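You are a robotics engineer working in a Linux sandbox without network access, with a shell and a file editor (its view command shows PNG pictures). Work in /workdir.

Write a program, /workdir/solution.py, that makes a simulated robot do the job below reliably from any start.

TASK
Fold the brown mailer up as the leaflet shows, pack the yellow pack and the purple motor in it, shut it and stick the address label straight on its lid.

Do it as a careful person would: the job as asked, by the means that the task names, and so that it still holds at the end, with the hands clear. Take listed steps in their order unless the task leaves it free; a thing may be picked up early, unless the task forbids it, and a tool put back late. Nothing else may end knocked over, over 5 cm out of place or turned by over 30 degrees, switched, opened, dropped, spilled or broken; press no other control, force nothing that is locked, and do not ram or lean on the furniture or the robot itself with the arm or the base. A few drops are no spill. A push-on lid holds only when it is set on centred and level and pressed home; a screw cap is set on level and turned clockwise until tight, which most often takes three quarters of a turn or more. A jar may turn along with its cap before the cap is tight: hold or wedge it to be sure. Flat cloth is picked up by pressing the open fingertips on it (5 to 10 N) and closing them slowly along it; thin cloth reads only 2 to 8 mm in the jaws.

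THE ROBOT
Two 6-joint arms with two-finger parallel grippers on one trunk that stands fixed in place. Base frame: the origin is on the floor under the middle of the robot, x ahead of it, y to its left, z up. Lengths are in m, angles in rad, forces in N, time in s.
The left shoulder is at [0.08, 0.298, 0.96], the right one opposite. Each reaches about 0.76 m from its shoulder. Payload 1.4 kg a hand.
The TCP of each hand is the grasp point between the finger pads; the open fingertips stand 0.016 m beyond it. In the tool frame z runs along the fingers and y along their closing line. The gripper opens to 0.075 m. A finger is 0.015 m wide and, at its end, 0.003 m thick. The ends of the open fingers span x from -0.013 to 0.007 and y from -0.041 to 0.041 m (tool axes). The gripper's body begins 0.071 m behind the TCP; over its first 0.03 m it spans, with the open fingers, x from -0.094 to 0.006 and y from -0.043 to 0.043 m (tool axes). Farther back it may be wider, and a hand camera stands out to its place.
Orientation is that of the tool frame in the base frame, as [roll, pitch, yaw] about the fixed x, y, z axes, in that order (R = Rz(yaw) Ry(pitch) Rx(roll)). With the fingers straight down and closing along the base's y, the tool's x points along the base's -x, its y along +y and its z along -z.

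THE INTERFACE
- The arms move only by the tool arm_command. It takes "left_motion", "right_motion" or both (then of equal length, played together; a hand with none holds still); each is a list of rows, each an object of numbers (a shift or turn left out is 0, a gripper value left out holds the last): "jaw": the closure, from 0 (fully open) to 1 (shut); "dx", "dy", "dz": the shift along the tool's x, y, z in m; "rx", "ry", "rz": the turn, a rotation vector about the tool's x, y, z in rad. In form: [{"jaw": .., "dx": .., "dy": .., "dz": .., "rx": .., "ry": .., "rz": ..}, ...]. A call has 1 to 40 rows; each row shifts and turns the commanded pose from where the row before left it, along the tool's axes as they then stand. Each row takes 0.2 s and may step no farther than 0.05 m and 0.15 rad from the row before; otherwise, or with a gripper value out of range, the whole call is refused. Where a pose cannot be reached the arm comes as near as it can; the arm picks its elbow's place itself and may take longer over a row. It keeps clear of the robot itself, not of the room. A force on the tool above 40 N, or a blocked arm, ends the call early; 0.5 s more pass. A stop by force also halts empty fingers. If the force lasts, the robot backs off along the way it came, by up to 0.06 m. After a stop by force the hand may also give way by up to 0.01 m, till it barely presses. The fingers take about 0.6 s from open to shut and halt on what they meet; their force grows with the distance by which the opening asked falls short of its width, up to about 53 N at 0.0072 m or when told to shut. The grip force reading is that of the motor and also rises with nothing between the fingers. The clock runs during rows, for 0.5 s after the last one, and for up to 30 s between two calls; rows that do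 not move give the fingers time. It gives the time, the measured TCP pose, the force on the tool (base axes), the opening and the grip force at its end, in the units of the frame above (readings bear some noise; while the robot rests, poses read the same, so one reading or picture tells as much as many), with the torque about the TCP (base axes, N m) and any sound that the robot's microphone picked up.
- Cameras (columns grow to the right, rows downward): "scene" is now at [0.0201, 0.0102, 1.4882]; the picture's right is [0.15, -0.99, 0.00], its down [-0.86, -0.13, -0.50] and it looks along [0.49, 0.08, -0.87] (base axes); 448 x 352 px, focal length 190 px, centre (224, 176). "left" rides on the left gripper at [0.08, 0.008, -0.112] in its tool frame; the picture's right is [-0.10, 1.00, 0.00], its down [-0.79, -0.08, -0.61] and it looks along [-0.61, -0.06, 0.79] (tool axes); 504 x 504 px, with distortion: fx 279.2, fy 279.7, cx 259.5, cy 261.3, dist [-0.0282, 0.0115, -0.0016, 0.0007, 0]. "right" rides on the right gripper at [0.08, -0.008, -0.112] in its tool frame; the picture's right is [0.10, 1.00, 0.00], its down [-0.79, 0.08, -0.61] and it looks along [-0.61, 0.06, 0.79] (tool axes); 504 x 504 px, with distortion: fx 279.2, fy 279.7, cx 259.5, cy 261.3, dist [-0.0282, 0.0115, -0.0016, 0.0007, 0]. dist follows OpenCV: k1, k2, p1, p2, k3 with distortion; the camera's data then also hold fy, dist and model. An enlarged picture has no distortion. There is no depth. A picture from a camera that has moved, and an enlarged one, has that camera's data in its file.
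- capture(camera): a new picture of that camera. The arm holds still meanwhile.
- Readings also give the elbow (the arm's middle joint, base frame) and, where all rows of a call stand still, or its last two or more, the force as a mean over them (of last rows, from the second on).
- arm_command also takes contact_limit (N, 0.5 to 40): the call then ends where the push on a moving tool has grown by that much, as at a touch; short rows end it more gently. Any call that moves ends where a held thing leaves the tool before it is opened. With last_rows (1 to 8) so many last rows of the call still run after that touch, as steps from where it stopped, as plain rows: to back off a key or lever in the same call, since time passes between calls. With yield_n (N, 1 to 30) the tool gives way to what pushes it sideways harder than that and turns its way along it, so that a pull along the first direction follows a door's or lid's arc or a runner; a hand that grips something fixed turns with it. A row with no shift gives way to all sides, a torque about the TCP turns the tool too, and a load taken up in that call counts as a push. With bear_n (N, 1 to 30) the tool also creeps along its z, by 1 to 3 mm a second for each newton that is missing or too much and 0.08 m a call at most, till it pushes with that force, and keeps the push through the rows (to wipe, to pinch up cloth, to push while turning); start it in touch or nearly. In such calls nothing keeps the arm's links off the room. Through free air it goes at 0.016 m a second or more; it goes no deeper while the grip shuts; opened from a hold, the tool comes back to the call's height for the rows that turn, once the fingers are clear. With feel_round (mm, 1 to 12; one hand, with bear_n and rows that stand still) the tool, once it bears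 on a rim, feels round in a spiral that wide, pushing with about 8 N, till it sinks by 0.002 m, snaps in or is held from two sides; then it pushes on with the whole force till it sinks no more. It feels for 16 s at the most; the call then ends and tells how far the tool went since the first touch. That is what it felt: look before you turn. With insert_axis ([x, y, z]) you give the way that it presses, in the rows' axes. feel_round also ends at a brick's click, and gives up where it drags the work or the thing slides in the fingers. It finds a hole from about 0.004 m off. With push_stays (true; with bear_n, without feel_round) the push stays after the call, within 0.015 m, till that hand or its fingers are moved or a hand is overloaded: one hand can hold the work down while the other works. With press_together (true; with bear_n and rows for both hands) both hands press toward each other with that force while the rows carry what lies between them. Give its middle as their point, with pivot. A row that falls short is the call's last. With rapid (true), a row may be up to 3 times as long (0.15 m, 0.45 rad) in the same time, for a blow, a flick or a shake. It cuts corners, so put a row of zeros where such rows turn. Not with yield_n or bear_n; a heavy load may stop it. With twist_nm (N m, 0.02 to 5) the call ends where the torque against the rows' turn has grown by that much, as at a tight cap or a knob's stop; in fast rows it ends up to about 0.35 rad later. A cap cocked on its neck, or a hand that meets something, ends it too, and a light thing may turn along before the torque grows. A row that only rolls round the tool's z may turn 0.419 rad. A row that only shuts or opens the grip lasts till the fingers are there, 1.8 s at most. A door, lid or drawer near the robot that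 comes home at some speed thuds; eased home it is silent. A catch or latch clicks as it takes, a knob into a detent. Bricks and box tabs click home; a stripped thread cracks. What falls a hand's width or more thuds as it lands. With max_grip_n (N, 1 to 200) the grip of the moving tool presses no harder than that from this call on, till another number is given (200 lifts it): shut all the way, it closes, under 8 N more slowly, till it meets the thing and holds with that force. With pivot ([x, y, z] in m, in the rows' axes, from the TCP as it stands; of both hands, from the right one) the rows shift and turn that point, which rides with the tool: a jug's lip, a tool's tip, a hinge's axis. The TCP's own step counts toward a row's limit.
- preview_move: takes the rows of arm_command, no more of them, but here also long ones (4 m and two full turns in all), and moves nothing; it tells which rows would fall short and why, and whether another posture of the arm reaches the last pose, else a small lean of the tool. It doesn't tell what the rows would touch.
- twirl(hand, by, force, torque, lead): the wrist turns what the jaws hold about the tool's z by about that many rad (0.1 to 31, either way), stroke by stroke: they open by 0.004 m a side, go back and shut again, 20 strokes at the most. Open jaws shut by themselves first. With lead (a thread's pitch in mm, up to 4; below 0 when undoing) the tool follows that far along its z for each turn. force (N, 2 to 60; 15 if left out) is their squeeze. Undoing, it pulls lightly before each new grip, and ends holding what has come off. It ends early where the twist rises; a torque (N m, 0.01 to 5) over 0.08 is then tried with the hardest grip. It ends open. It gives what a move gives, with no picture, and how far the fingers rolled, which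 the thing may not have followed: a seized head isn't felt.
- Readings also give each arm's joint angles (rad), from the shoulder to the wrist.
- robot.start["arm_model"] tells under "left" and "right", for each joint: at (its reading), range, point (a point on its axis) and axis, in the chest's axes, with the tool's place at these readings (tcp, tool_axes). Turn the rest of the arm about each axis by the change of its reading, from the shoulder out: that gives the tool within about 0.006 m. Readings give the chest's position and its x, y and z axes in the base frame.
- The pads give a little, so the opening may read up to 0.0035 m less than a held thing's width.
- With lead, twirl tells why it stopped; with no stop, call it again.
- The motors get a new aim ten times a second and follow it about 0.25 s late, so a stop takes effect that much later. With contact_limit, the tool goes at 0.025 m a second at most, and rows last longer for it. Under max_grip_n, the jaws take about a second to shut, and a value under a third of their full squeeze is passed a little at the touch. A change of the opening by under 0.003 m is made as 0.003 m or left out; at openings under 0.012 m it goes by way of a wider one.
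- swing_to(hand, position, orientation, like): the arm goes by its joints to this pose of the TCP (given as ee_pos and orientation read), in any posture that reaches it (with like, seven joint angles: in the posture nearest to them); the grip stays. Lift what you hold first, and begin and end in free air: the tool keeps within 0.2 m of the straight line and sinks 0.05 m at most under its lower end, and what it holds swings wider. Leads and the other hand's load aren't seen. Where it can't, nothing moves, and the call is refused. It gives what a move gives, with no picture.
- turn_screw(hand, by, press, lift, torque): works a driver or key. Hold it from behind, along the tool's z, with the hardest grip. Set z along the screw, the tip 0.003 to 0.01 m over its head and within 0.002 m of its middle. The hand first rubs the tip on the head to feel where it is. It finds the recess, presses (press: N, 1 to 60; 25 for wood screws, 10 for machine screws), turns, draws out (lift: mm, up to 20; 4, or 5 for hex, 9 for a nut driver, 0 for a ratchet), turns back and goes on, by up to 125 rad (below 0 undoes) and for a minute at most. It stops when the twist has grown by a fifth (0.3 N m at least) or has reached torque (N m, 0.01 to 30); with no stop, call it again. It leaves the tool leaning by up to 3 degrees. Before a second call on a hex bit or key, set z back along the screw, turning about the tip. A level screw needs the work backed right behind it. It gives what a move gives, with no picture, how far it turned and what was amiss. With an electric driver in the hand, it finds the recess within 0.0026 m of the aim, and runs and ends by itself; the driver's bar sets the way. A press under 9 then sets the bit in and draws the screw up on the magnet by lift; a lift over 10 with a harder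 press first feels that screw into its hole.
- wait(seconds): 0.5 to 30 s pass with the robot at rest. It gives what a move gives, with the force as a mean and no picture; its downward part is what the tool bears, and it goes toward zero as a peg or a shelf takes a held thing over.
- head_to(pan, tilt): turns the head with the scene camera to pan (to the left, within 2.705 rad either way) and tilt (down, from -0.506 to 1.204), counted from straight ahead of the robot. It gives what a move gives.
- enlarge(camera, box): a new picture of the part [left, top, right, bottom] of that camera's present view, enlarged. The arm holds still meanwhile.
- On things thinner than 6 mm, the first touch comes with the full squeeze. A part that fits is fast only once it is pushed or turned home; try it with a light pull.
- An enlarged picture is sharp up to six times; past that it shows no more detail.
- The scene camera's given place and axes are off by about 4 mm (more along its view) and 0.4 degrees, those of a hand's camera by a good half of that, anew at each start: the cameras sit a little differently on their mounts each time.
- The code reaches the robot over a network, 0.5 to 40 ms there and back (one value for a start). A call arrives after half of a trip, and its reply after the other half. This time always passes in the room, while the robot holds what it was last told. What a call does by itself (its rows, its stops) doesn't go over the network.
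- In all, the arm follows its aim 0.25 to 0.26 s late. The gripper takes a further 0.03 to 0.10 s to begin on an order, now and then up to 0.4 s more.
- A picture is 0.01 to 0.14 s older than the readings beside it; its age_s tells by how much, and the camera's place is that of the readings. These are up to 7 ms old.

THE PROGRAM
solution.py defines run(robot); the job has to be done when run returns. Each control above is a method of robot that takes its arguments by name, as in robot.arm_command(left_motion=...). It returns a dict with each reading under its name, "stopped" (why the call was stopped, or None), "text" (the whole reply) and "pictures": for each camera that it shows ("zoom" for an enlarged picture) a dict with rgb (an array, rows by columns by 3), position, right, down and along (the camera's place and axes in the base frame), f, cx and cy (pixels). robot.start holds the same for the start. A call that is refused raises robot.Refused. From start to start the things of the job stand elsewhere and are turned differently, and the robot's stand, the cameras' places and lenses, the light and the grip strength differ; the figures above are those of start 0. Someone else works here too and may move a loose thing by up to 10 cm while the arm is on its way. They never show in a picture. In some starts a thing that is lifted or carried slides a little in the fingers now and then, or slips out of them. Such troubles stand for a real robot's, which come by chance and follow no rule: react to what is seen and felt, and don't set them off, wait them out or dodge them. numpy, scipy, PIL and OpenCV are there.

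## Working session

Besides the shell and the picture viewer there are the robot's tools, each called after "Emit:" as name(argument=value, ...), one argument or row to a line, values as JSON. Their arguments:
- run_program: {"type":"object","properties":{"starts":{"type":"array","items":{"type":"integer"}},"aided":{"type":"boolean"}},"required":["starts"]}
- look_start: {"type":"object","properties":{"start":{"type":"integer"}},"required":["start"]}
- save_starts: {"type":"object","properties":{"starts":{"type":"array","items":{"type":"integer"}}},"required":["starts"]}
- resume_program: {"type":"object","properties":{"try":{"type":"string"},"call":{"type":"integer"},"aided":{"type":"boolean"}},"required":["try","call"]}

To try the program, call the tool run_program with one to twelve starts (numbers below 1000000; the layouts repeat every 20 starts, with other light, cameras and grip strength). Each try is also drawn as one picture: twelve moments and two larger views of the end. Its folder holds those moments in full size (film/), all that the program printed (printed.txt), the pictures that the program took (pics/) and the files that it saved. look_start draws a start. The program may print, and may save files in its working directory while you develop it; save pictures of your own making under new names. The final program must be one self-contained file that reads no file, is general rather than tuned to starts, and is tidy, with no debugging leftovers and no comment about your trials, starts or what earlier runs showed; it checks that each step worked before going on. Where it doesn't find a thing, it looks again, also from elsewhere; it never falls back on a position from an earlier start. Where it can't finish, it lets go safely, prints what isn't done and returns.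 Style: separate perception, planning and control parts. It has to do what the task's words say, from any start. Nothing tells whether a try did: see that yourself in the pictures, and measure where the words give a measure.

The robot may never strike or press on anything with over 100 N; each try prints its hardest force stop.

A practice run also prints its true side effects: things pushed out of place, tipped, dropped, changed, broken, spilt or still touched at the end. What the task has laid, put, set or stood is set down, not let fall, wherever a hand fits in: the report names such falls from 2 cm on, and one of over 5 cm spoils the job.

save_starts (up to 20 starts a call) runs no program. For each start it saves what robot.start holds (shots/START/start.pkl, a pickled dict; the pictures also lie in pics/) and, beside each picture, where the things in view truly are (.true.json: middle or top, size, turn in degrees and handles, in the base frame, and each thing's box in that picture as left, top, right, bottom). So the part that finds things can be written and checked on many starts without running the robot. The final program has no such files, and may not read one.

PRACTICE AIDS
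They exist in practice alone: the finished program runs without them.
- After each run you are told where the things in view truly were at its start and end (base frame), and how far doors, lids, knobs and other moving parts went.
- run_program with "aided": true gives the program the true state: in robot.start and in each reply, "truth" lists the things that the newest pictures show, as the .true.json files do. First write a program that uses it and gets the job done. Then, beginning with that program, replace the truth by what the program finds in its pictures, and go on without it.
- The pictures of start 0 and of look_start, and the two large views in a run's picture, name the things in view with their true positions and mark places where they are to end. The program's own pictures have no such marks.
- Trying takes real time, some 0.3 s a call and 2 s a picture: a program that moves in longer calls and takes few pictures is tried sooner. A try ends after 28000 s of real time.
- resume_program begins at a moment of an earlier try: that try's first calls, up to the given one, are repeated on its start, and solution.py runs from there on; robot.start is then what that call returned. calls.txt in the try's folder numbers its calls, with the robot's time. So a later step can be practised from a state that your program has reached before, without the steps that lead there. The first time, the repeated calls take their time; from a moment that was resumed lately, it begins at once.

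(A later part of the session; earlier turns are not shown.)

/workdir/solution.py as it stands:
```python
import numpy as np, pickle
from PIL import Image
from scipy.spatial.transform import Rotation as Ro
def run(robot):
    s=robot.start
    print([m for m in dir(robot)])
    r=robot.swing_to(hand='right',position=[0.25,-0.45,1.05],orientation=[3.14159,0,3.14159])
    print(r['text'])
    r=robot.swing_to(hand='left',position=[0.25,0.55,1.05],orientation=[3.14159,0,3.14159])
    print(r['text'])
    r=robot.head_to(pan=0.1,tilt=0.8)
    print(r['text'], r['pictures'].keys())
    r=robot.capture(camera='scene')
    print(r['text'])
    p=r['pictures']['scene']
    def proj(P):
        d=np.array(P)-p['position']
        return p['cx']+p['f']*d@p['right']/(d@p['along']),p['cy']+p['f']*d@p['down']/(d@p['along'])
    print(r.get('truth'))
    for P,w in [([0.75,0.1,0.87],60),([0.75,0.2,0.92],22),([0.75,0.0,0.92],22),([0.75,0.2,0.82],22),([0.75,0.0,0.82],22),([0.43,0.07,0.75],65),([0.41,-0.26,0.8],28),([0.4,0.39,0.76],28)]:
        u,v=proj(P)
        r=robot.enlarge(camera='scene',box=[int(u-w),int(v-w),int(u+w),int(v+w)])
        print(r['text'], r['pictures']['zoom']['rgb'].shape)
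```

Emit:
run_program(
  starts=[0],
  aided=true,
)

```text
start 0: the program crashed; ended at 0 s after 1 calls; force stops 0; side effects: none; picture: runs/002_start0/film.png
truly, at the start (base frame, m): brown mailer middle [0.392, 0.072, 0.75], turned -72.0 degrees; yellow pack middle [0.349, 0.377, 0.762], turned -173.0 degrees; brown mailer inside top [0.395, 0.073, 0.752], turned -72.0 degrees; purple motor middle [0.447, 0.414, 0.767], turned 127.0 degrees; address label middle [0.41, -0.261, 0.824], turned -90.0 degrees; brown mailer left inner wall middle [0.334, 0.25, 0.75], turned to -0.0 degrees (shut 90.0, open 0.0); brown mailer left wall top middle [0.345, 0.217, 0.75], turned to -0.0 degrees (shut 90.0, open 0.0); brown mailer right front ear middle [0.345, -0.051, 0.75], turned to -0.0 degrees (shut 90.0, open 0.0); brown mailer front wall middle [0.312, 0.046, 0.75], turned to 0.0 degrees (shut 90.0, open 0.0); brown mailer left outer wall middle [0.356, 0.182, 0.75], turned to -0.0 degrees (shut 90.0, open 0.0); brown mailer left back ear middle [0.439, 0.195, 0.75], turned to 0.0 degrees (shut 90.0, open 0.0); brown mailer left front ear middle [0.282, 0.144, 0.75], turned to -0.0 degrees (shut 90.0, open 0.0); brown mailer right outer wall middle [0.427, -0.038, 0.75], turned to 0.0 degrees (shut 90.0, open 0.0); brown mailer left lid wing middle [0.52, 0.214, 0.75], turned to 0.0 degrees (shut 90.0, open 0.0); brown mailer right wall top middle [0.439, -0.072, 0.75], turned to -0.0 degrees (shut 90.0, open 0.0); brown mailer right inner wall middle [0.449, -0.106, 0.75], turned to -0.0 degrees (shut 90.0, open 0.0)
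truly, at the end (base frame, m): brown mailer middle [0.392, 0.072, 0.75], turned -72.0 degrees; yellow pack middle [0.349, 0.377, 0.762], turned -173.0 degrees; brown mailer inside top [0.395, 0.073, 0.752], turned -72.0 degrees; purple motor middle [0.447, 0.414, 0.767], turned 127.0 degrees; address label middle [0.41, -0.261, 0.824], turned -90.0 degrees; brown mailer left inner wall middle [0.334, 0.25, 0.75], turned to -0.0 degrees (shut 90.0, open 0.0); brown mailer left wall top middle [0.345, 0.217, 0.75], turned to -0.0 degrees (shut 90.0, open 0.0); brown mailer right front ear middle [0.345, -0.051, 0.75], turned to -0.0 degrees (shut 90.0, open 0.0); brown mailer front wall middle [0.312, 0.046, 0.75], turned to 0.0 degrees (shut 90.0, open 0.0); brown mailer left outer wall middle [0.356, 0.182, 0.75], turned to -0.0 degrees (shut 90.0, open 0.0); brown mailer left back ear middle [0.439, 0.195, 0.75], turned to 0.0 degrees (shut 90.0, open 0.0); brown mailer left front ear middle [0.282, 0.144, 0.75], turned to -0.0 degrees (shut 90.0, open 0.0); brown mailer right outer wall middle [0.427, -0.038, 0.75], turned to 0.0 degrees (shut 90.0, open 0.0); brown mailer left lid wing middle [0.52, 0.214, 0.75], turned to 0.0 degrees (shut 90.0, open 0.0); brown mailer right wall top middle [0.439, -0.072, 0.75], turned to -0.0 degrees (shut 90.0, open 0.0); brown mailer right inner wall middle [0.449, -0.106, 0.75], turned to -0.0 degrees (shut 90.0, open 0.0)
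truly, parts that move: brown mailer left inner wall turns from 90 (shut) to 0 (open) degrees: -0 at the start, -0 to -0 on the way, -0 at the end; brown mailer left wall top turns from 90 (shut) to 0 (open) degrees: -0 at the start, -0 to -0 on the way, -0 at the end; brown mailer right front ear turns from 90 (shut) to 0 (open) degrees: -0 at the start, -0 to -0 on the way, -0 at the end; brown mailer front wall turns from 90 (shut) to 0 (open) degrees: 0 at the start, 0 to 0 on the way, 0 at the end; brown mailer left outer wall turns from 90 (shut) to 0 (open) degrees: -0 at the start, -0 to -0 on the way, -0 at the end; brown mailer left back ear turns from 90 (shut) to 0 (open) degrees: 0 at the start, 0 to 0 on the way, 0 at the end; brown mailer left front ear turns from 90 (shut) to 0 (open) degrees: -0 at the start, -0 to -0 on the way, -0 at the end; brown mailer right outer wall turns from 90 (shut) to 0 (open) degrees: 0 at the start, 0 to 0 on the way, 0 at the end
['Refused', '__class__', '__copy__', '__deepcopy__', '__delattr__', '__dict__', '__dir__', '__doc__', '__eq__', '__firstlineno__', '__format__', '__ge__', '__getattr__', '__getattribute__', '__getstate__', '__gt__', '__hash__', '__init__', '__init_subclass__', '__le__', '__lt__', '__module__', '__ne__', '__new__', '__reduce__', '__reduce_ex__', '__repr__', '__setattr__', '__sizeof__', '__static_attributes__', '__str__', '__subclasshook__', '__weakref__', '_answer', '_n', 'start']
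Traceback (most recent call last):
  File "solution.py", line 7, in run
    r=robot.swing_to(hand='right',position=[0.25,-0.45,1.05],orientation=[3.14159,0,3.14159])
Refused: it found no way there; nothing moved
```

```bash
cd /workdir; cat > kin.py <<'EOF'
import numpy as np
from scipy.spatial.transform import Rotation as Ro
def rot(ax,a):
    x,y,z=ax; c,s=np.cos(a),np.sin(a); C=1-c
    return np.array([[c+x*x*C,x*y*C-z*s,x*z*C+y*s],[y*x*C+z*s,c+y*y*C,y*z*C-x*s],[z*x*C-y*s,z*y*C+x*s,c+z*z*C]])
class Kin:
    def __init__(s,start,hand):
        m=start['arm_model'][hand]; ix=[0,1,3,4,5,6]
        c=np.array([0,0,0.96])
        s.at=np.array(m['at'])[ix]; s.rng=np.array(m['range'])[ix]
        s.pt=np.array(m['point'])[ix]+c; s.ax=np.array(m['axis'])[ix]; s.ax/=np.linalg.norm(s.ax,axis=1)[:,None]
        s.tcp=np.array(m['tcp'])+c; s.R=Ro.from_matrix(np.array(m['tool_axes']).T).as_matrix()
    def fk(s,q,full=False):
        R=np.eye(3); t=np.zeros(3); P=[];A=[]
        for i in range(6):
            P.append(R@s.pt[i]+t);A.append(R@s.ax[i])
            Ri=rot(s.ax[i],q[i]-s.at[i]); t=t+R@(s.pt[i]-Ri@s.pt[i]); R=R@Ri
        p=R@s.tcp+t
        if full: return p,R@s.R,np.array(P),np.array(A)
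        return p,R@s.R
    def jac(s,q):
        p,R,P,A=s.fk(q,True)
        return p,R,np.vstack([np.cross(A,p-P).T,A.T])
    def ik(s,p,R,q0=None,n=60):
        q=(s.at if q0 is None else np.array(q0)).copy()
        for k in range(n):
            p0,R0,J=s.jac(q)
            e=np.r_[p-p0,0.2*Ro.from_matrix(R@R0.T).as_rotvec()]
            if np.linalg.norm(e)<1e-5: break
            J[3:]*=0.2
            dq=np.linalg.solve(J.T@J+1e-5*np.eye(6),J.T@e)
            dq*=min(1,0.4/np.abs(dq).max())
            q=np.clip(q+dq,s.rng[:,0],s.rng[:,1])
        return q,np.linalg.norm(e)
EOF
python3 -c "
from kin import *
import pickle
np.set_printoptions(precision=4,suppress=True)
s=pickle.load(open('shots/0/start.pkl','rb'))
D=np.diag([-1.,1,-1])
for h in ['left','right']:
    k=Kin(s,h)
    print(k.fk(np.array([0,0,np.pi/2,0,np.pi/2,0]),True))
k=Kin(s,'left')
for z in [0.77,0.85,0.95,1.0,1.05]:
  for r in [0.1,0.15,0.2,0.3,0.4,0.5,0.55,0.6]:
    q,e=k.ik(np.array([0.06+r,0.3,z]),D); print(z,r,q,round(e,4))
"
```

```text
(array([0.5653, 0.3   , 1.24  ]), array([[-0.    ,  0.0001,  1.    ],
       [ 0.0001,  1.    , -0.0001],
       [-1.    ,  0.0001, -0.    ]]), array([[0.06  , 0.3   , 0.9191],
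       [0.08  , 0.3   , 0.96  ],
       [0.08  , 0.3   , 1.224 ],
       [0.325 , 0.3   , 1.284 ],
       [0.399 , 0.3   , 1.3235],
       [0.4343, 0.3   , 1.284 ]]), array([[ 0.    ,  0.    , -1.    ],
       [-0.    ,  1.    ,  0.    ],
       [-0.    ,  1.    , -0.    ],
       [-0.    ,  1.    , -0.    ],
       [ 0.    ,  0.    ,  1.    ],
       [-1.    ,  0.0001,  0.    ]]))
(array([ 0.5653, -0.3   ,  1.24  ]), array([[-0.0001, -0.    ,  1.    ],
       [-0.0001,  1.    ,  0.    ],
       [-1.    , -0.0001, -0.0001]]), array([[ 0.06  , -0.3   ,  0.9191],
       [ 0.08  , -0.3   ,  0.96  ],
       [ 0.08  , -0.2999,  1.224 ],
       [ 0.325 , -0.2999,  1.284 ],
       [ 0.3989, -0.3   ,  1.3235],
       [ 0.4343, -0.3   ,  1.284 ]]), array([[ 0.    ,  0.    ,  1.    ],
       [-0.    ,  1.    ,  0.    ],
       [-0.    ,  1.    ,  0.    ],
       [-0.    ,  1.    ,  0.    ],
       [-0.0001, -0.0001, -1.    ],
       [ 1.    ,  0.    , -0.0001]]))
0.77 0.1 [ 0.0001 -0.0386  2.8593  0.3209  1.5709  0.0002] 0.0
0.77 0.15 [0.0001 0.1376 2.6661 0.3378 1.5709 0.0002] 0.0
0.77 0.2 [0.0001 0.2856 2.461  0.3949 1.5709 0.0001] 0.0
0.77 0.3 [0.0001 0.5617 2.0059 0.5739 1.5709 0.0001] 0.0
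0.77 0.4 [0.0001 0.8713 1.4342 0.8361 1.5709 0.0001] 0.0
0.77 0.5 [0.0001 1.5534 0.0793 1.5075 1.5709 0.0001] 0.0134
0.77 0.55 [0.0001 1.543  0.1157 1.4743 1.5709 0.0001] 0.0626
0.77 0.6 [0.0001 1.5764 0.0606 1.49   1.5709 0.0001] 0.1095
0.85 0.1 [ 0.0001 -0.3932  2.6713  0.8635  1.5709  0.0002] 0.0
0.85 0.15 [ 0.0001 -0.1593  2.5136  0.7873  1.5709  0.0002] 0.0
0.85 0.2 [0.0001 0.0381 2.3308 0.7726 1.5709 0.0001] 0.0
0.85 0.3 [0.0001 0.3853 1.8963 0.8599 1.5709 0.0001] 0.0
0.85 0.4 [0.0001 0.7492 1.3144 1.078  1.5709 0.0001] 0.0
0.85 0.5 [0.0001 1.4241 0.0349 1.5359 1.5709 0.0001] 0.0197
0.85 0.55 [0.0001 1.4439 0.0349 1.5359 1.5709 0.0001] 0.0548
0.85 0.6 [0.0001 1.4614 0.0349 1.5359 1.5708 0.0001] 0.1026
0.95 0.1 [ 0.0001 -0.507   2.32    1.3285  1.5709  0.0002] 0.0
0.95 0.15 [ 0.0001 -0.2968  2.1958  1.2425  1.5709  0.0002] 0.0
0.95 0.2 [ 0.0001 -0.099   2.0389  1.2016  1.5709  0.0001] 0.0
0.95 0.3 [0.0001 0.2797 1.6244 1.2375 1.5709 0.0001] 0.0
0.95 0.4 [0.0001 0.7184 0.9671 1.456  1.5709 0.0001] 0.0
0.95 0.5 [0.0001 1.238  0.0349 1.5359 1.5709 0.0001] 0.0587
0.95 0.55 [0.0001 1.2734 0.0349 1.5359 1.5708 0.0001] 0.0727
0.95 0.6 [0.0002 1.304  0.0349 1.5359 1.5705 0.0002] 0.1093
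1.0 0.1 [ 0.0001 -0.4879  2.1111  1.5184  1.5709  0.0002] 0.0
1.0 0.15 [ 0.0001 -0.2947  1.9957  1.4405  1.5709  0.0002] 0.0
1.0 0.2 [ 0.0001 -0.1046  1.8453  1.4009  1.5709  0.0001] 0.0
1.0 0.3 [0.0001 0.281  1.4242 1.4364 1.5709 0.0001] 0.0
1.0 0.4 [0.0001 0.9222 0.3005 1.5359 1.5709 0.0001] 0.127
1.0 0.5 [0.0001 1.1496 0.0349 1.5359 1.5709 0.0001] 0.0786
1.0 0.55 [0.0001 1.1921 0.0349 1.5359 1.5706 0.0001] 0.0889
1.0 0.6 [0.0004 1.2286 0.0349 1.5359 1.57   0.0003] 0.1209
1.05 0.1 [ 0.0001 -0.4289  1.858   1.5359  1.5709  0.0002] 0.0557
1.05 0.15 [ 0.0001 -0.254   1.759   1.5359  1.5709  0.0002] 0.0318
1.05 0.2 [ 0.0001 -0.0718  1.6119  1.5359  1.5709  0.0001] 0.0207
1.05 0.3 [0.0001 0.3314 1.1456 1.5359 1.5709 0.0001] 0.0406
1.05 0.4 [0.0001 0.9546 0.0349 1.5359 1.5709 0.0001] 0.1198
1.05 0.5 [0.0001 1.0666 0.0349 1.5359 1.5707 0.0001] 0.0978
1.05 0.55 [0.0003 1.1151 0.0349 1.5359 1.5701 0.0001] 0.1075
1.05 0.6 [0.0006 1.1568 0.0349 1.5359 1.5691 0.0005] 0.1364
```

```bash
cd /workdir; sed -i 's/\[0.25,-0.45,1.05\]/[0.2,-0.5,0.98]/; s/\[0.25,0.55,1.05\]/[0.2,0.55,0.98]/; /dir(robot)/d' solution.py
```

```text
(no output)
```

Emit:
run_program(
  starts=[0],
  aided=true,
)

```text
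start 0: the program ran to its end; ended at 5 s after 12 calls; force stops 0; side effects: none; picture: runs/003_start0/film.png
truly, at the start (base frame, m): brown mailer middle [0.392, 0.072, 0.75], turned -72.0 degrees; yellow pack middle [0.349, 0.377, 0.762], turned -173.0 degrees; brown mailer inside top [0.395, 0.073, 0.752], turned -72.0 degrees; purple motor middle [0.447, 0.414, 0.767], turned 127.0 degrees; address label middle [0.41, -0.261, 0.824], turned -90.0 degrees; brown mailer left inner wall middle [0.334, 0.25, 0.75], turned to -0.0 degrees (shut 90.0, open 0.0); brown mailer left wall top middle [0.345, 0.217, 0.75], turned to -0.0 degrees (shut 90.0, open 0.0); brown mailer right front ear middle [0.345, -0.051, 0.75], turned to -0.0 degrees (shut 90.0, open 0.0); brown mailer front wall middle [0.312, 0.046, 0.75], turned to 0.0 degrees (shut 90.0, open 0.0); brown mailer left outer wall middle [0.356, 0.182, 0.75], turned to -0.0 degrees (shut 90.0, open 0.0); brown mailer left back ear middle [0.439, 0.195, 0.75], turned to 0.0 degrees (shut 90.0, open 0.0); brown mailer left front ear middle [0.282, 0.144, 0.75], turned to -0.0 degrees (shut 90.0, open 0.0); brown mailer right outer wall middle [0.427, -0.038, 0.75], turned to 0.0 degrees (shut 90.0, open 0.0); brown mailer left lid wing middle [0.52, 0.214, 0.75], turned to 0.0 degrees (shut 90.0, open 0.0); brown mailer right wall top middle [0.439, -0.072, 0.75], turned to -0.0 degrees (shut 90.0, open 0.0); brown mailer right inner wall middle [0.449, -0.106, 0.75], turned to -0.0 degrees (shut 90.0, open 0.0)
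truly, at the end (base frame, m): brown mailer middle [0.392, 0.072, 0.75], turned -72.0 degrees; yellow pack middle [0.349, 0.377, 0.762], turned -173.0 degrees; brown mailer inside top [0.395, 0.073, 0.752], turned -72.0 degrees; purple motor middle [0.447, 0.414, 0.767], turned 127.0 degrees; address label middle [0.41, -0.261, 0.824], turned -90.0 degrees; brown mailer left inner wall middle [0.334, 0.25, 0.75], turned to -0.0 degrees (shut 90.0, open 0.0); label feeder middle [0.453, -0.26, 0.786], turned -90.0 degrees; brown mailer left wall top middle [0.345, 0.217, 0.75], turned to -0.0 degrees (shut 90.0, open 0.0); brown mailer left outer wall middle [0.356, 0.182, 0.75], turned to -0.0 degrees (shut 90.0, open 0.0)
truly, parts that move: brown mailer left inner wall turns from 90 (shut) to 0 (open) degrees: -0 at the start, -0 to -0 on the way, -0 at the end; brown mailer left wall top turns from 90 (shut) to 0 (open) degrees: -0 at the start, -0 to -0 on the way, -0 at the end; brown mailer right front ear turns from 90 (shut) to 0 (open) degrees: -0 at the start, -0 to -0 on the way, -0 at the end; brown mailer front wall turns from 90 (shut) to 0 (open) degrees: 0 at the start, 0 to 0 on the way, 0 at the end; brown mailer left outer wall turns from 90 (shut) to 0 (open) degrees: -0 at the start, -0 to -0 on the way, -0 at the end; brown mailer left back ear turns from 90 (shut) to 0 (open) degrees: 0 at the start, 0 to 0 on the way, 0 at the end; brown mailer left front ear turns from 90 (shut) to 0 (open) degrees: -0 at the start, -0 to -0 on the way, -0 at the end; brown mailer right outer wall turns from 90 (shut) to 0 (open) degrees: 0 at the start, 0 to 0 on the way, 0 at the end
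_opening: 0.075
left_grip_force: 0.1
left_joint angles: [-0.935, 0.15, 0.0, 1.669, 1.325, 1.581, -0.934]
left_elbow: [0.0949, 0.348, 1.221]
right_ee_pos: [0.2005, -0.5025, 0.9799]
right_orientation: [-3.136, -0.003, -3.142]
right_wrist_force: [-0.6, 0.4, 0.5]
right_moment: [-0.04, 0.01, 0.02]
right_opening: 0.075
right_grip_force: 0.1
right_joint angles: [-0.829, 0.005, 0.0, 1.822, 1.314, 1.576, -0.827]
right_elbow: [0.0741, -0.3159, 1.2239]
chest position: [-0.0, -0.0001, 0.9601]
chest axes: [[1.0, 0.0, 0.0], [0.0, 1.0, 0.0], [0.0, 0.0, 1.0]]
head pan, tilt: [0.098, 0.799] dict_keys([])
taken
[{'name': 'brown mailer', 'centre': [0.392, 0.072, 0.75], 'size': [0.166, 0.103, 0.003], 'yaw': -72.0, 'tilt': 0, 'foot_top_z': [0.749, 0.752]}, {'name': 'yellow pack', 'centre': [0.349, 0.377, 0.762], 'size': [0.056, 0.04, 0.026], 'yaw': -173.0, 'tilt': 0, 'foot_top_z': [0.749, 0.775]}, {'name': 'brown mailer inside', 'top': [0.395, 0.073, 0.752], 'size': [0.122, 0.076], 'yaw': -72.0}, {'name': 'purple motor', 'centre': [0.447, 0.414, 0.767], 'size': [0.072, 0.066, 0.036], 'yaw': 127.0, 'tilt': 0, 'foot_top_z': [0.749, 0.785]}, {'name': 'address label', 'centre': [0.41, -0.261, 0.824], 'size': [0.06, 0.08, 0.0], 'yaw': -90.0, 'tilt': 0, 'foot_top_z': [0.823, 0.825]}, {'name': 'brown mailer left inner wall', 'centre': [0.334, 0.25, 0.75], 'handles': [[0.327, 0.273, 0.75]], 'moves': 'turns', 'axis': [0.95, 0.31, 0.0], 'pivot': [0.344, 0.22, 0.75], 'now': -0.0, 'shut_open': [90.0, 0.0]}, {'name': 'label feeder', 'centre': [0.453, -0.26, 0.786], 'size': [0.12, 0.118, 0.075], 'yaw': -90.0, 'tilt': 0, 'foot_top_z': [0.749, 0.824]}, {'name': 'brown mailer left wall top', 'centre': [0.345, 0.217, 0.75], 'moves': 'turns', 'axis': [0.95, 0.31, 0.0], 'pivot': [0.346, 0.213, 0.75], 'now': -0.0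, 'shut_open': [90.0, 0.0]}, {'name': 'brown mailer left outer wall', 'centre': [0.356, 0.182, 0.75], 'moves': 'turns', 'axis': [0.95, 0.31, 0.0], 'pivot': [0.366, 0.151, 0.75], 'now': -0.0, 'shut_open': [90.0, 0.0]}]
2.93 times; it has an f, cx and cy of its own (352, 448, 3)
8.00 times; it has an f, cx and cy of its own (352, 448, 3)
8.00 times; it has an f, cx and cy of its own (352, 448, 3)
8.00 times; it has an f, cx and cy of its own (352, 448, 3)
8.00 times; it has an f, cx and cy of its own (352, 448, 3)
2.71 times; it has an f, cx and cy of its own (352, 448, 3)
6.29 times; it has an f, cx and cy of its own (352, 448, 3)
6.29 times; it has an f, cx and cy of its own (352, 448, 3)
```

```bash
cd /workdir; ls runs/003_start0 runs/003_start0/*/; cat runs/003_start0/calls.txt; python3 -c "
from PIL import Image
import glob
fs=sorted(glob.glob('runs/003_start0/pics/*.png'))
fs=[f for f in fs if '000_' not in f]
print(fs)
W=Image.new('RGB',(672*3,528*3))
for j,f in enumerate(fs[:9]): W.paste(Image.open(f).resize((672,528),Image.LANCZOS),((j%3)*672,(j//3)*528))
W.save('v/a.png')
"
```

```text
runs/003_start0:
calls.txt
film
film.png
pics
printed.txt
solution.py

runs/003_start0/film/:
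00_0s.png
01_0s.png
02_0s.png
03_4s.png
04_4s.png
05_4s.png
06_4s.png
07_4s.png
08_4s.png
09_5s.png
10_5s.png
11_5s.png

runs/003_start0/pics/:
000_left.json
000_left.png
000_right.json
000_right.png
000_scene.json
000_scene.png
004_scene.json
004_scene.png
005_zoom.json
005_zoom.png
006_zoom.json
006_zoom.png
007_zoom.json
007_zoom.png
008_zoom.json
008_zoom.png
009_zoom.json
009_zoom.png
010_zoom.json
010_zoom.png
011_zoom.json
011_zoom.png
012_zoom.json
012_zoom.png
1 1.8 s swing_to
2 3.2 s swing_to
3 4.4 s head_to
4 4.4 s capture
5 4.4 s enlarge
6 4.4 s enlarge
7 4.5 s enlarge
8 4.5 s enlarge
9 4.5 s enlarge
10 4.5 s enlarge
11 4.5 s enlarge
12 4.5 s enlarge
['runs/003_start0/pics/004_scene.png', 'runs/003_start0/pics/005_zoom.png', 'runs/003_start0/pics/006_zoom.png', 'runs/003_start0/pics/007_zoom.png', 'runs/003_start0/pics/008_zoom.png', 'runs/003_start0/pics/009_zoom.png', 'runs/003_start0/pics/010_zoom.png', 'runs/003_start0/pics/011_zoom.png', 'runs/003_start0/pics/012_zoom.png']
```

View /workdir/v/a.png

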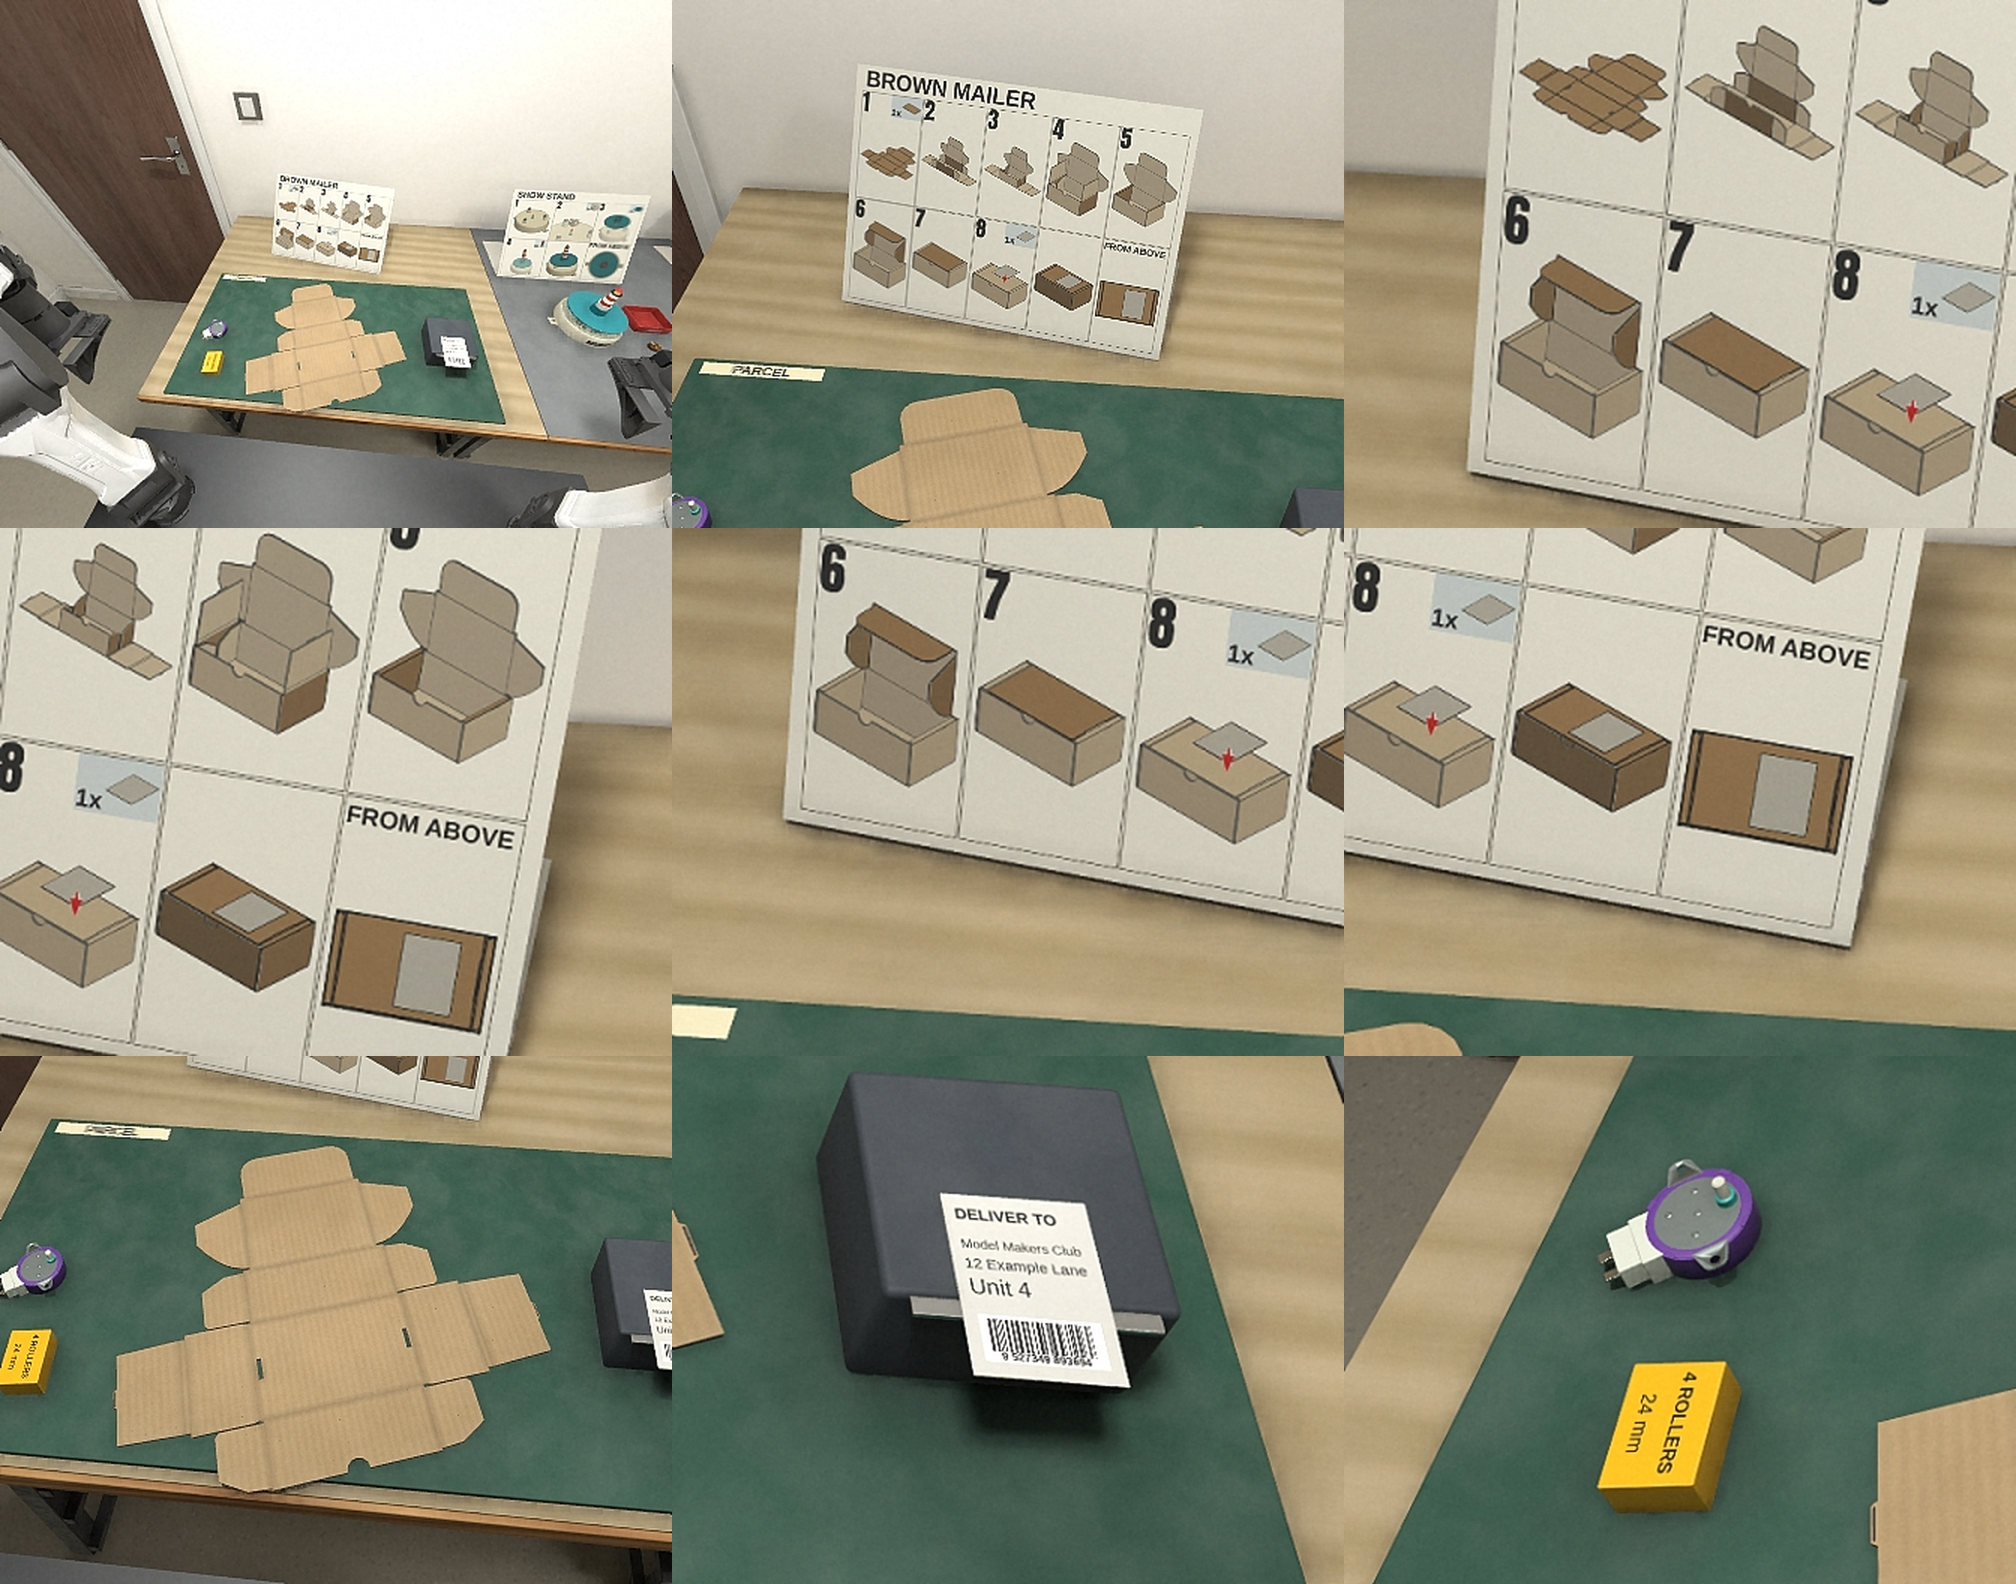

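View /workdir/runs/003_start0/film.png

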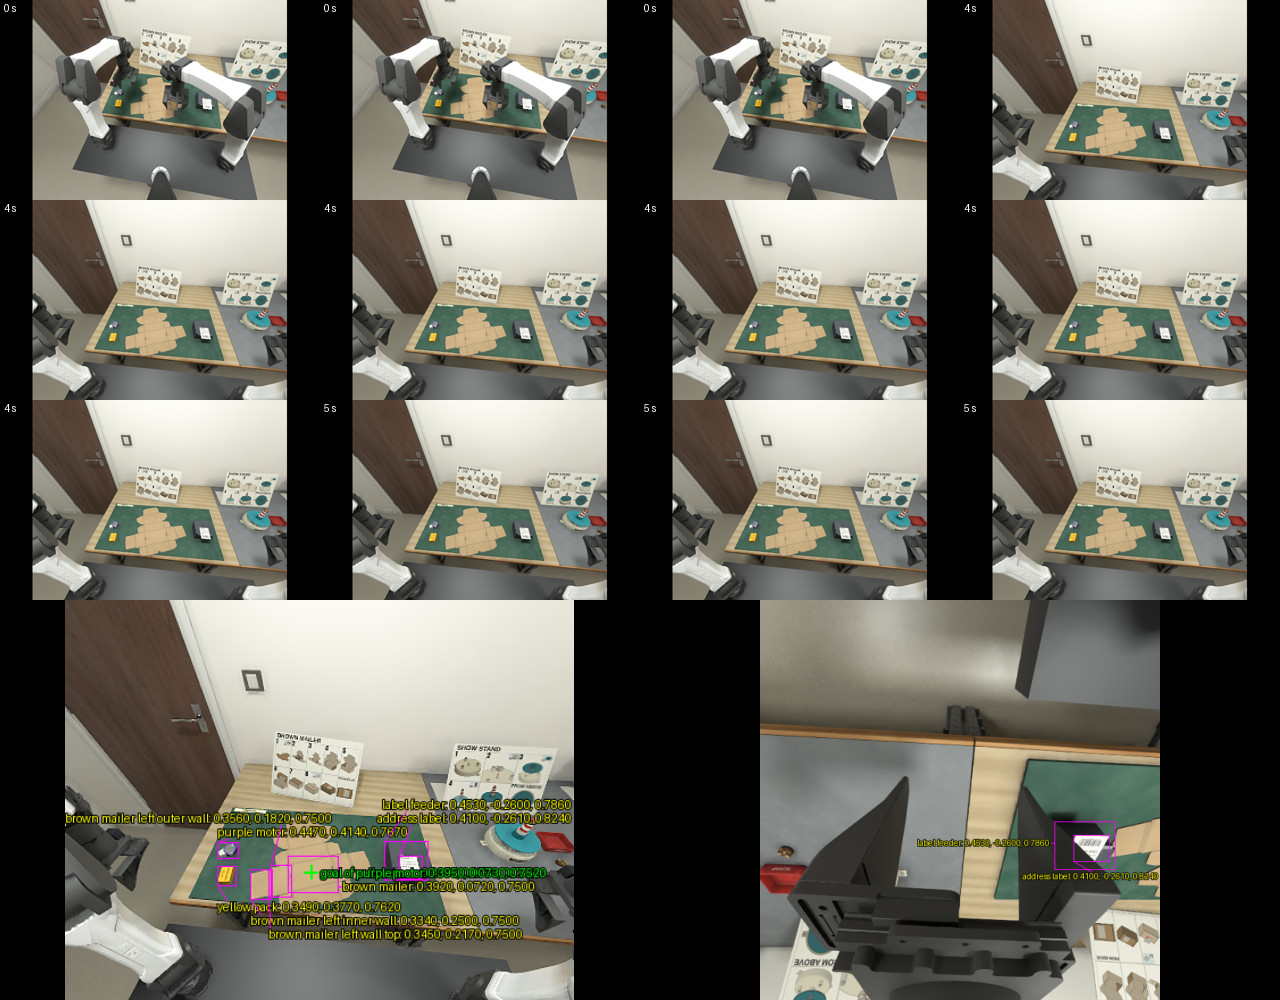

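```bash
cd /workdir; python3 -c "
import json,pickle,numpy as np,cv2
from collections import defaultdict
np.set_printoptions(precision=4,suppress=True)
A=defaultdict(list)
for i in range(20):
    T={}
    for c in ['scene','left','right']:
        for t in json.load(open(f'shots/{i}/pics/000_{c}.true.json'))['things']: T[t['name']]=t
    m=T['brown mailer']; c=np.array(m['centre']); a=np.radians(m['yaw'])
    if 'brown mailer left outer wall' in T and 'brown mailer right outer wall' in T:
        d=np.array(T['brown mailer right outer wall']['centre'])-T['brown mailer left outer wall']['centre']; a=np.arctan2(d[1],d[0])
    R=np.array([[np.cos(a),np.sin(a),0],[-np.sin(a),np.cos(a),0],[0,0,1]])
    for n,t in T.items():
        if 'pivot' in t:
            A[n].append(np.r_[R@(t['centre']-c),R@(t['pivot']-c),R@t['axis'],R@(t['handles'][0]-c) if 'handles' in t else [0,0,0],t['shut_open']])
        if n in('parcel board','label feeder'): print(i,t)
for n in sorted(A): print(n,len(A[n]),np.mean(A[n],0))
# rectify
j=json.load(open('runs/003_start0/pics/010_zoom.json')); im=cv2.imread('runs/003_start0/pics/010_zoom.png')
a=np.radians(-72.); c=np.array([0.392,0.072,0.752]); ex=np.array([np.cos(a),np.sin(a),0]); ey=np.array([-np.sin(a),np.cos(a),0])
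S=2500
u,v=np.meshgrid(np.arange(-0.24,0.24,1/S),np.arange(0.32,-0.16,-1/S))
P=c+u[...,None]*ex+v[...,None]*ey-j['position']
z=P@j['along']; x=j['cx']+j['f']*(P@j['right'])/z; y=j['cy']+j['f']*(P@j['down'])/z
o=cv2.remap(im,x.astype('f4'),y.astype('f4'),cv2.INTER_CUBIC)
for k in range(-4,7):
    cv2.line(o,(600+k*125,0),(600+k*125,1200),(255,255,0),1); cv2.line(o,(0,800-k*125),(1200,800-k*125),(255,255,0),1)
cv2.imwrite('v/a.png',o)
"
```

```text
1 {'name': 'parcel board', 'centre': [0.54, -0.06, 0.744], 'size': [0.86, 0.42, 0.009], 'yaw': -90.0, 'tilt': 0, 'foot_top_z': [0.74, 0.749], 'box': [-1, 131, 521, 381]}
4 {'name': 'label feeder', 'centre': [0.401, -0.122, 0.786], 'size': [0.12, 0.118, 0.075], 'yaw': -90.0, 'tilt': 0, 'foot_top_z': [0.749, 0.824], 'box': [44, 178, 179, 287]}
6 {'name': 'parcel board', 'centre': [0.538, 0.009, 0.744], 'size': [0.86, 0.42, 0.009], 'yaw': -90.0, 'tilt': 0, 'foot_top_z': [0.74, 0.749], 'box': [-1, 110, 521, 381]}
6 {'name': 'label feeder', 'centre': [0.51, -0.306, 0.786], 'size': [0.12, 0.118, 0.075], 'yaw': -90.0, 'tilt': 0, 'foot_top_z': [0.749, 0.824], 'box': [23, 220, 148, 315]}
7 {'name': 'parcel board', 'centre': [0.541, 0.07, 0.744], 'size': [0.86, 0.42, 0.009], 'yaw': -90.0, 'tilt': 0, 'foot_top_z': [0.74, 0.749], 'box': [13, 156, 521, 372]}
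9 {'name': 'parcel board', 'centre': [0.438, 0.134, 0.744], 'size': [0.86, 0.42, 0.009], 'yaw': -89.0, 'tilt': 0, 'foot_top_z': [0.74, 0.749], 'box': [-1, 91, 521, 330]}
10 {'name': 'parcel board', 'centre': [0.483, 0.042, 0.744], 'size': [0.86, 0.42, 0.009], 'yaw': -90.0, 'tilt': 0, 'foot_top_z': [0.74, 0.749], 'box': [-1, 111, 521, 386]}
10 {'name': 'label feeder', 'centre': [0.455, -0.273, 0.786], 'size': [0.12, 0.118, 0.075], 'yaw': -90.0, 'tilt': 0, 'foot_top_z': [0.749, 0.824], 'box': [7, 221, 138, 319]}
13 {'name': 'label feeder', 'centre': [0.461, -0.175, 0.786], 'size': [0.12, 0.118, 0.075], 'yaw': -90.0, 'tilt': 0, 'foot_top_z': [0.749, 0.824], 'box': [54, 211, 173, 306]}
13 {'name': 'parcel board', 'centre': [0.49, 0.14, 0.744], 'size': [0.86, 0.42, 0.009], 'yaw': -90.0, 'tilt': 0, 'foot_top_z': [0.74, 0.749], 'box': [1, 92, 521, 372]}
14 {'name': 'label feeder', 'centre': [0.511, -0.33, 0.786], 'size': [0.12, 0.118, 0.075], 'yaw': -90.0, 'tilt': 0, 'foot_top_z': [0.749, 0.824], 'box': [278, 277, 325, 363]}
14 {'name': 'parcel board', 'centre': [0.537, -0.015, 0.744], 'size': [0.86, 0.42, 0.009], 'yaw': -90.0, 'tilt': 0, 'foot_top_z': [0.74, 0.749], 'box': [244, 189, 521, 390]}
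16 {'name': 'label feeder', 'centre': [0.506, -0.146, 0.786], 'size': [0.12, 0.118, 0.075], 'yaw': -91.0, 'tilt': 0, 'foot_top_z': [0.749, 0.824], 'box': [83, 249, 191, 342]}
17 {'name': 'parcel board', 'centre': [0.54, -0.06, 0.744], 'size': [0.86, 0.42, 0.009], 'yaw': -90.0, 'tilt': 0, 'foot_top_z': [0.74, 0.749], 'box': [-1, 154, 521, 365]}
18 {'name': 'parcel board', 'centre': [0.531, -0.06, 0.744], 'size': [0.86, 0.42, 0.009], 'yaw': -90.0, 'tilt': 0, 'foot_top_z': [0.74, 0.749], 'box': [14, 131, 521, 339]}
19 {'name': 'parcel board', 'centre': [0.483, -0.078, 0.744], 'size': [0.86, 0.42, 0.009], 'yaw': -89.0, 'tilt': 0, 'foot_top_z': [0.74, 0.749], 'box': [-1, 78, 521, 372]}
brown mailer back wall 8 [-0.0002  0.0841  0.      0.0001  0.0516  0.      0.9994 -0.0003  0.
  0.      0.      0.     90.      0.    ]
brown mailer front wall 19 [-0.0001 -0.0837  0.     -0.0001 -0.0514  0.     -0.9998 -0.0015  0.
  0.      0.      0.     90.      0.    ]
brown mailer left back ear 15 [-0.1029  0.0824  0.     -0.0802  0.0846  0.     -0.0023  0.9994  0.
 -0.1197  0.0786  0.     90.      0.    ]
brown mailer left front ear 20 [-0.1026 -0.0828  0.     -0.08   -0.0848  0.     -0.0014  0.9997  0.
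 -0.1193 -0.0789  0.     90.      0.    ]
brown mailer left inner wall 17 [-0.1869 -0.0003  0.     -0.1553 -0.0002  0.     -0.0021  0.9995  0.
 -0.2113 -0.0002  0.     90.      0.    ]
brown mailer left lid wing 3 [-0.0957  0.1657  0.     -0.0724  0.1644  0.     -0.0006  0.9995  0.
 -0.1201  0.1752  0.     90.      0.    ]
brown mailer left outer wall 18 [-0.116  -0.0001  0.     -0.0833 -0.0001  0.     -0.002   0.9995  0.
  0.      0.      0.     90.      0.    ]
brown mailer left wall top 17 [-0.1519 -0.0003  0.     -0.1484 -0.0002  0.     -0.0021  0.9995  0.
  0.      0.      0.     90.      0.    ]
brown mailer lid 2 [ 0.0003  0.1662  0.      0.      0.1164  0.      0.9997 -0.0008  0.
  0.      0.      0.     90.      0.    ]
brown mailer right back ear 11 [ 0.1023  0.0826  0.      0.0798  0.0849  0.      0.0007 -0.9999  0.
  0.119   0.0787  0.     90.      0.    ]
brown mailer right front ear 18 [ 0.1025 -0.0824  0.      0.0799 -0.0846  0.      0.0017 -0.9997  0.
  0.1194 -0.0785  0.     90.      0.    ]
brown mailer right inner wall 17 [ 0.1868  0.0001  0.      0.155   0.0003  0.      0.0019 -0.9998  0.
  0.2111  0.0003  0.     90.      0.    ]
brown mailer right lid wing 2 [ 0.0961  0.1656  0.      0.0724  0.1648  0.     -0.0037 -1.      0.
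  0.1202  0.1749  0.     90.      0.    ]
brown mailer right outer wall 17 [ 0.1159 -0.0001  0.      0.0831  0.      0.      0.0012 -0.9997  0.
  0.      0.      0.     90.      0.    ]
brown mailer right wall top 18 [ 0.1517  0.0003  0.      0.1482  0.0003  0.      0.0017 -0.9997  0.
  0.      0.      0.     90.      0.    ]
brown mailer tuck flap 2 [-0.      0.245   0.     -0.0002  0.216   0.      0.9997 -0.0008  0.
  0.0001  0.2659  0.     90.      0.    ]
```

View /workdir/v/a.png

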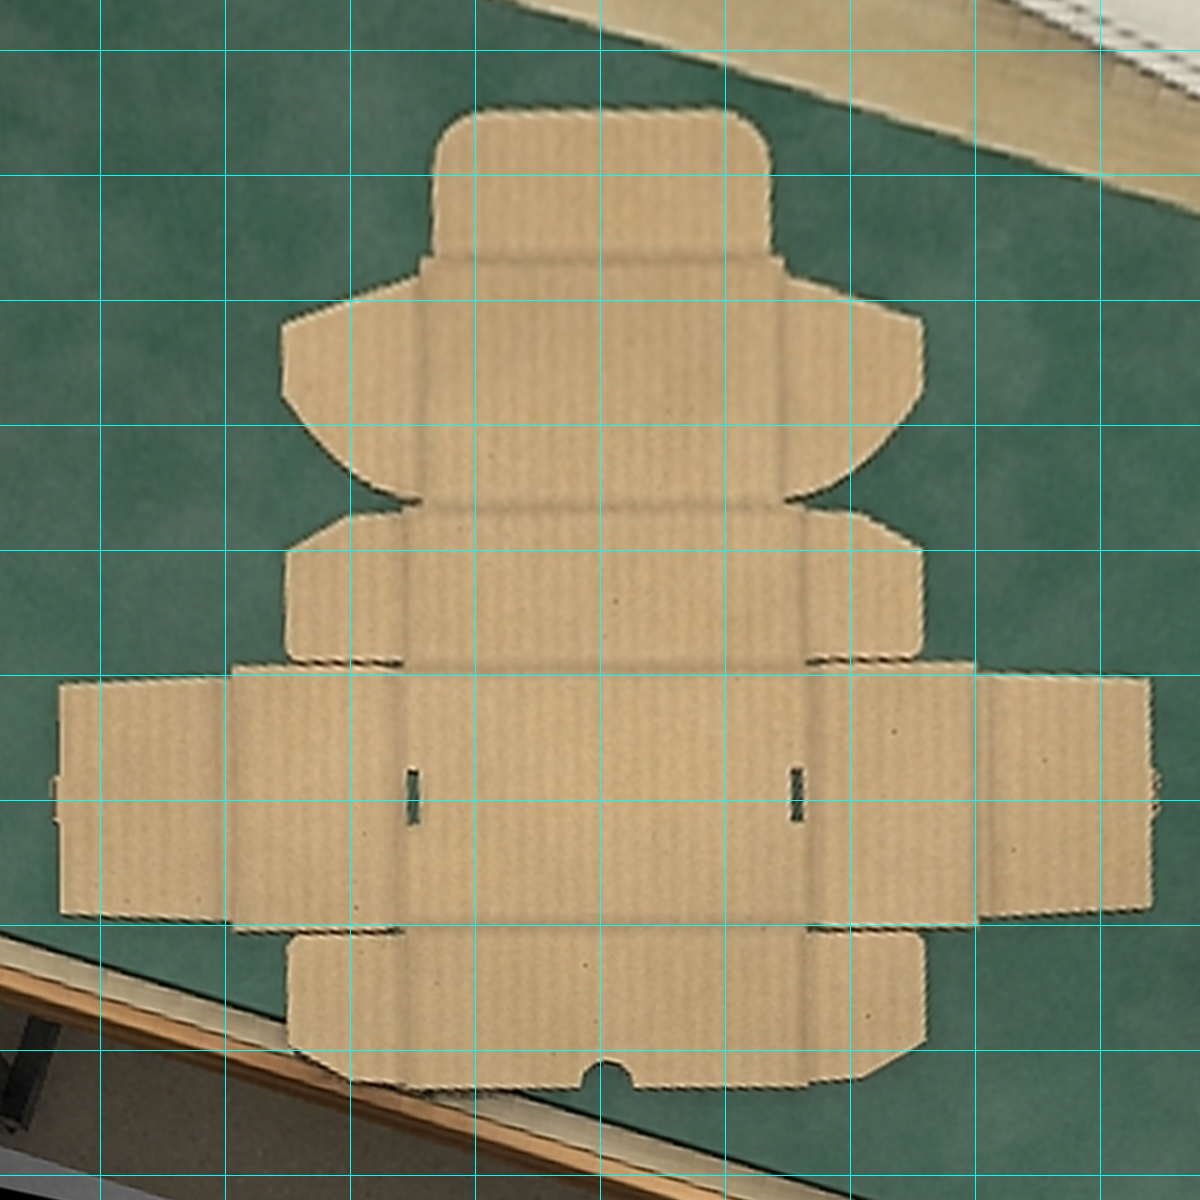

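```bash
cd /workdir; cat > solution.py <<'EOF'
import numpy as np, pickle, time
from scipy.spatial.transform import Rotation as Ro
def eul(x,z):
    x=np.array(x,float);z=np.array(z,float);z/=np.linalg.norm(z);x-=z*(x@z);x/=np.linalg.norm(x)
    return list(Ro.from_matrix(np.c_[x,np.cross(z,x),z]).as_euler('xyz'))
def run(robot):
    r=robot.swing_to(hand='left',position=[0.2,0.55,0.98],orientation=[3.14159,0,3.14159])
    r=robot.head_to(pan=0.0,tilt=0.6)
    p=robot.capture(camera='scene')['pictures']['scene']
    def proj(P):
        d=np.array(P)-p['position']
        return p['cx']+p['f']*d@p['right']/(d@p['along']),p['cy']+p['f']*d@p['down']/(d@p['along'])
    P=np.array([0.42,0.08,1.2]); view=P-np.array([0,0.07,0])-p['position']; view/=np.linalg.norm(view)
    up=np.cross(view,[0,1,0])
    for jaw,x in [(0,-view),(0,up),(0,-up),(1,-up),(1,up),(1,-view)]:
        try:
            r=robot.swing_to(hand='right',position=list(P),orientation=eul(x,[0,1,0]))
        except robot.Refused as e:
            print('refused',e); continue
        r=robot.arm_command(right_motion=[{'jaw':jaw}]*3)
        print(r['right_ee_pos'],r['right_orientation'],eul(x,[0,1,0]),r['right_opening'],r['pictures'].keys())
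        u,v=proj(P-[0,0.08,0]); w=48
        r=robot.enlarge(camera='scene',box=[int(u-w),int(v-w),int(u+w),int(v+w)])
    r=robot.swing_to(hand='right',position=[0.35,-0.2,0.95],orientation=[3.14159,0,3.14159])
    print(r['text'])
    for k in range(3):
        r=robot.arm_command(right_motion=[{}]); print(r['t'],r['right_ee_pos'],r['right_orientation'],r['right_wrist_force'])
    for d in [0.002]*5+[-0.002]*5+[0.02,0.02,-0.02,-0.02]:
        r=robot.arm_command(right_motion=[{'dy':d}]); print(d,r['t'],r['right_ee_pos'],r['right_orientation'],r['right_wrist_force'])
    for d in [0.002]*5+[-0.002]*5+[0.02,0.02,-0.02,-0.02]:
        r=robot.arm_command(right_motion=[{'dz':d}]); print(d,r['t'],r['right_ee_pos'],r['right_orientation'],r['right_wrist_force'])
    print(r['text'])
    r=robot.capture(camera='right')
    print(robot.preview_move(right_motion=[{'dx':-0.5}])['text'])
EOF
```

```text
(no output)
```

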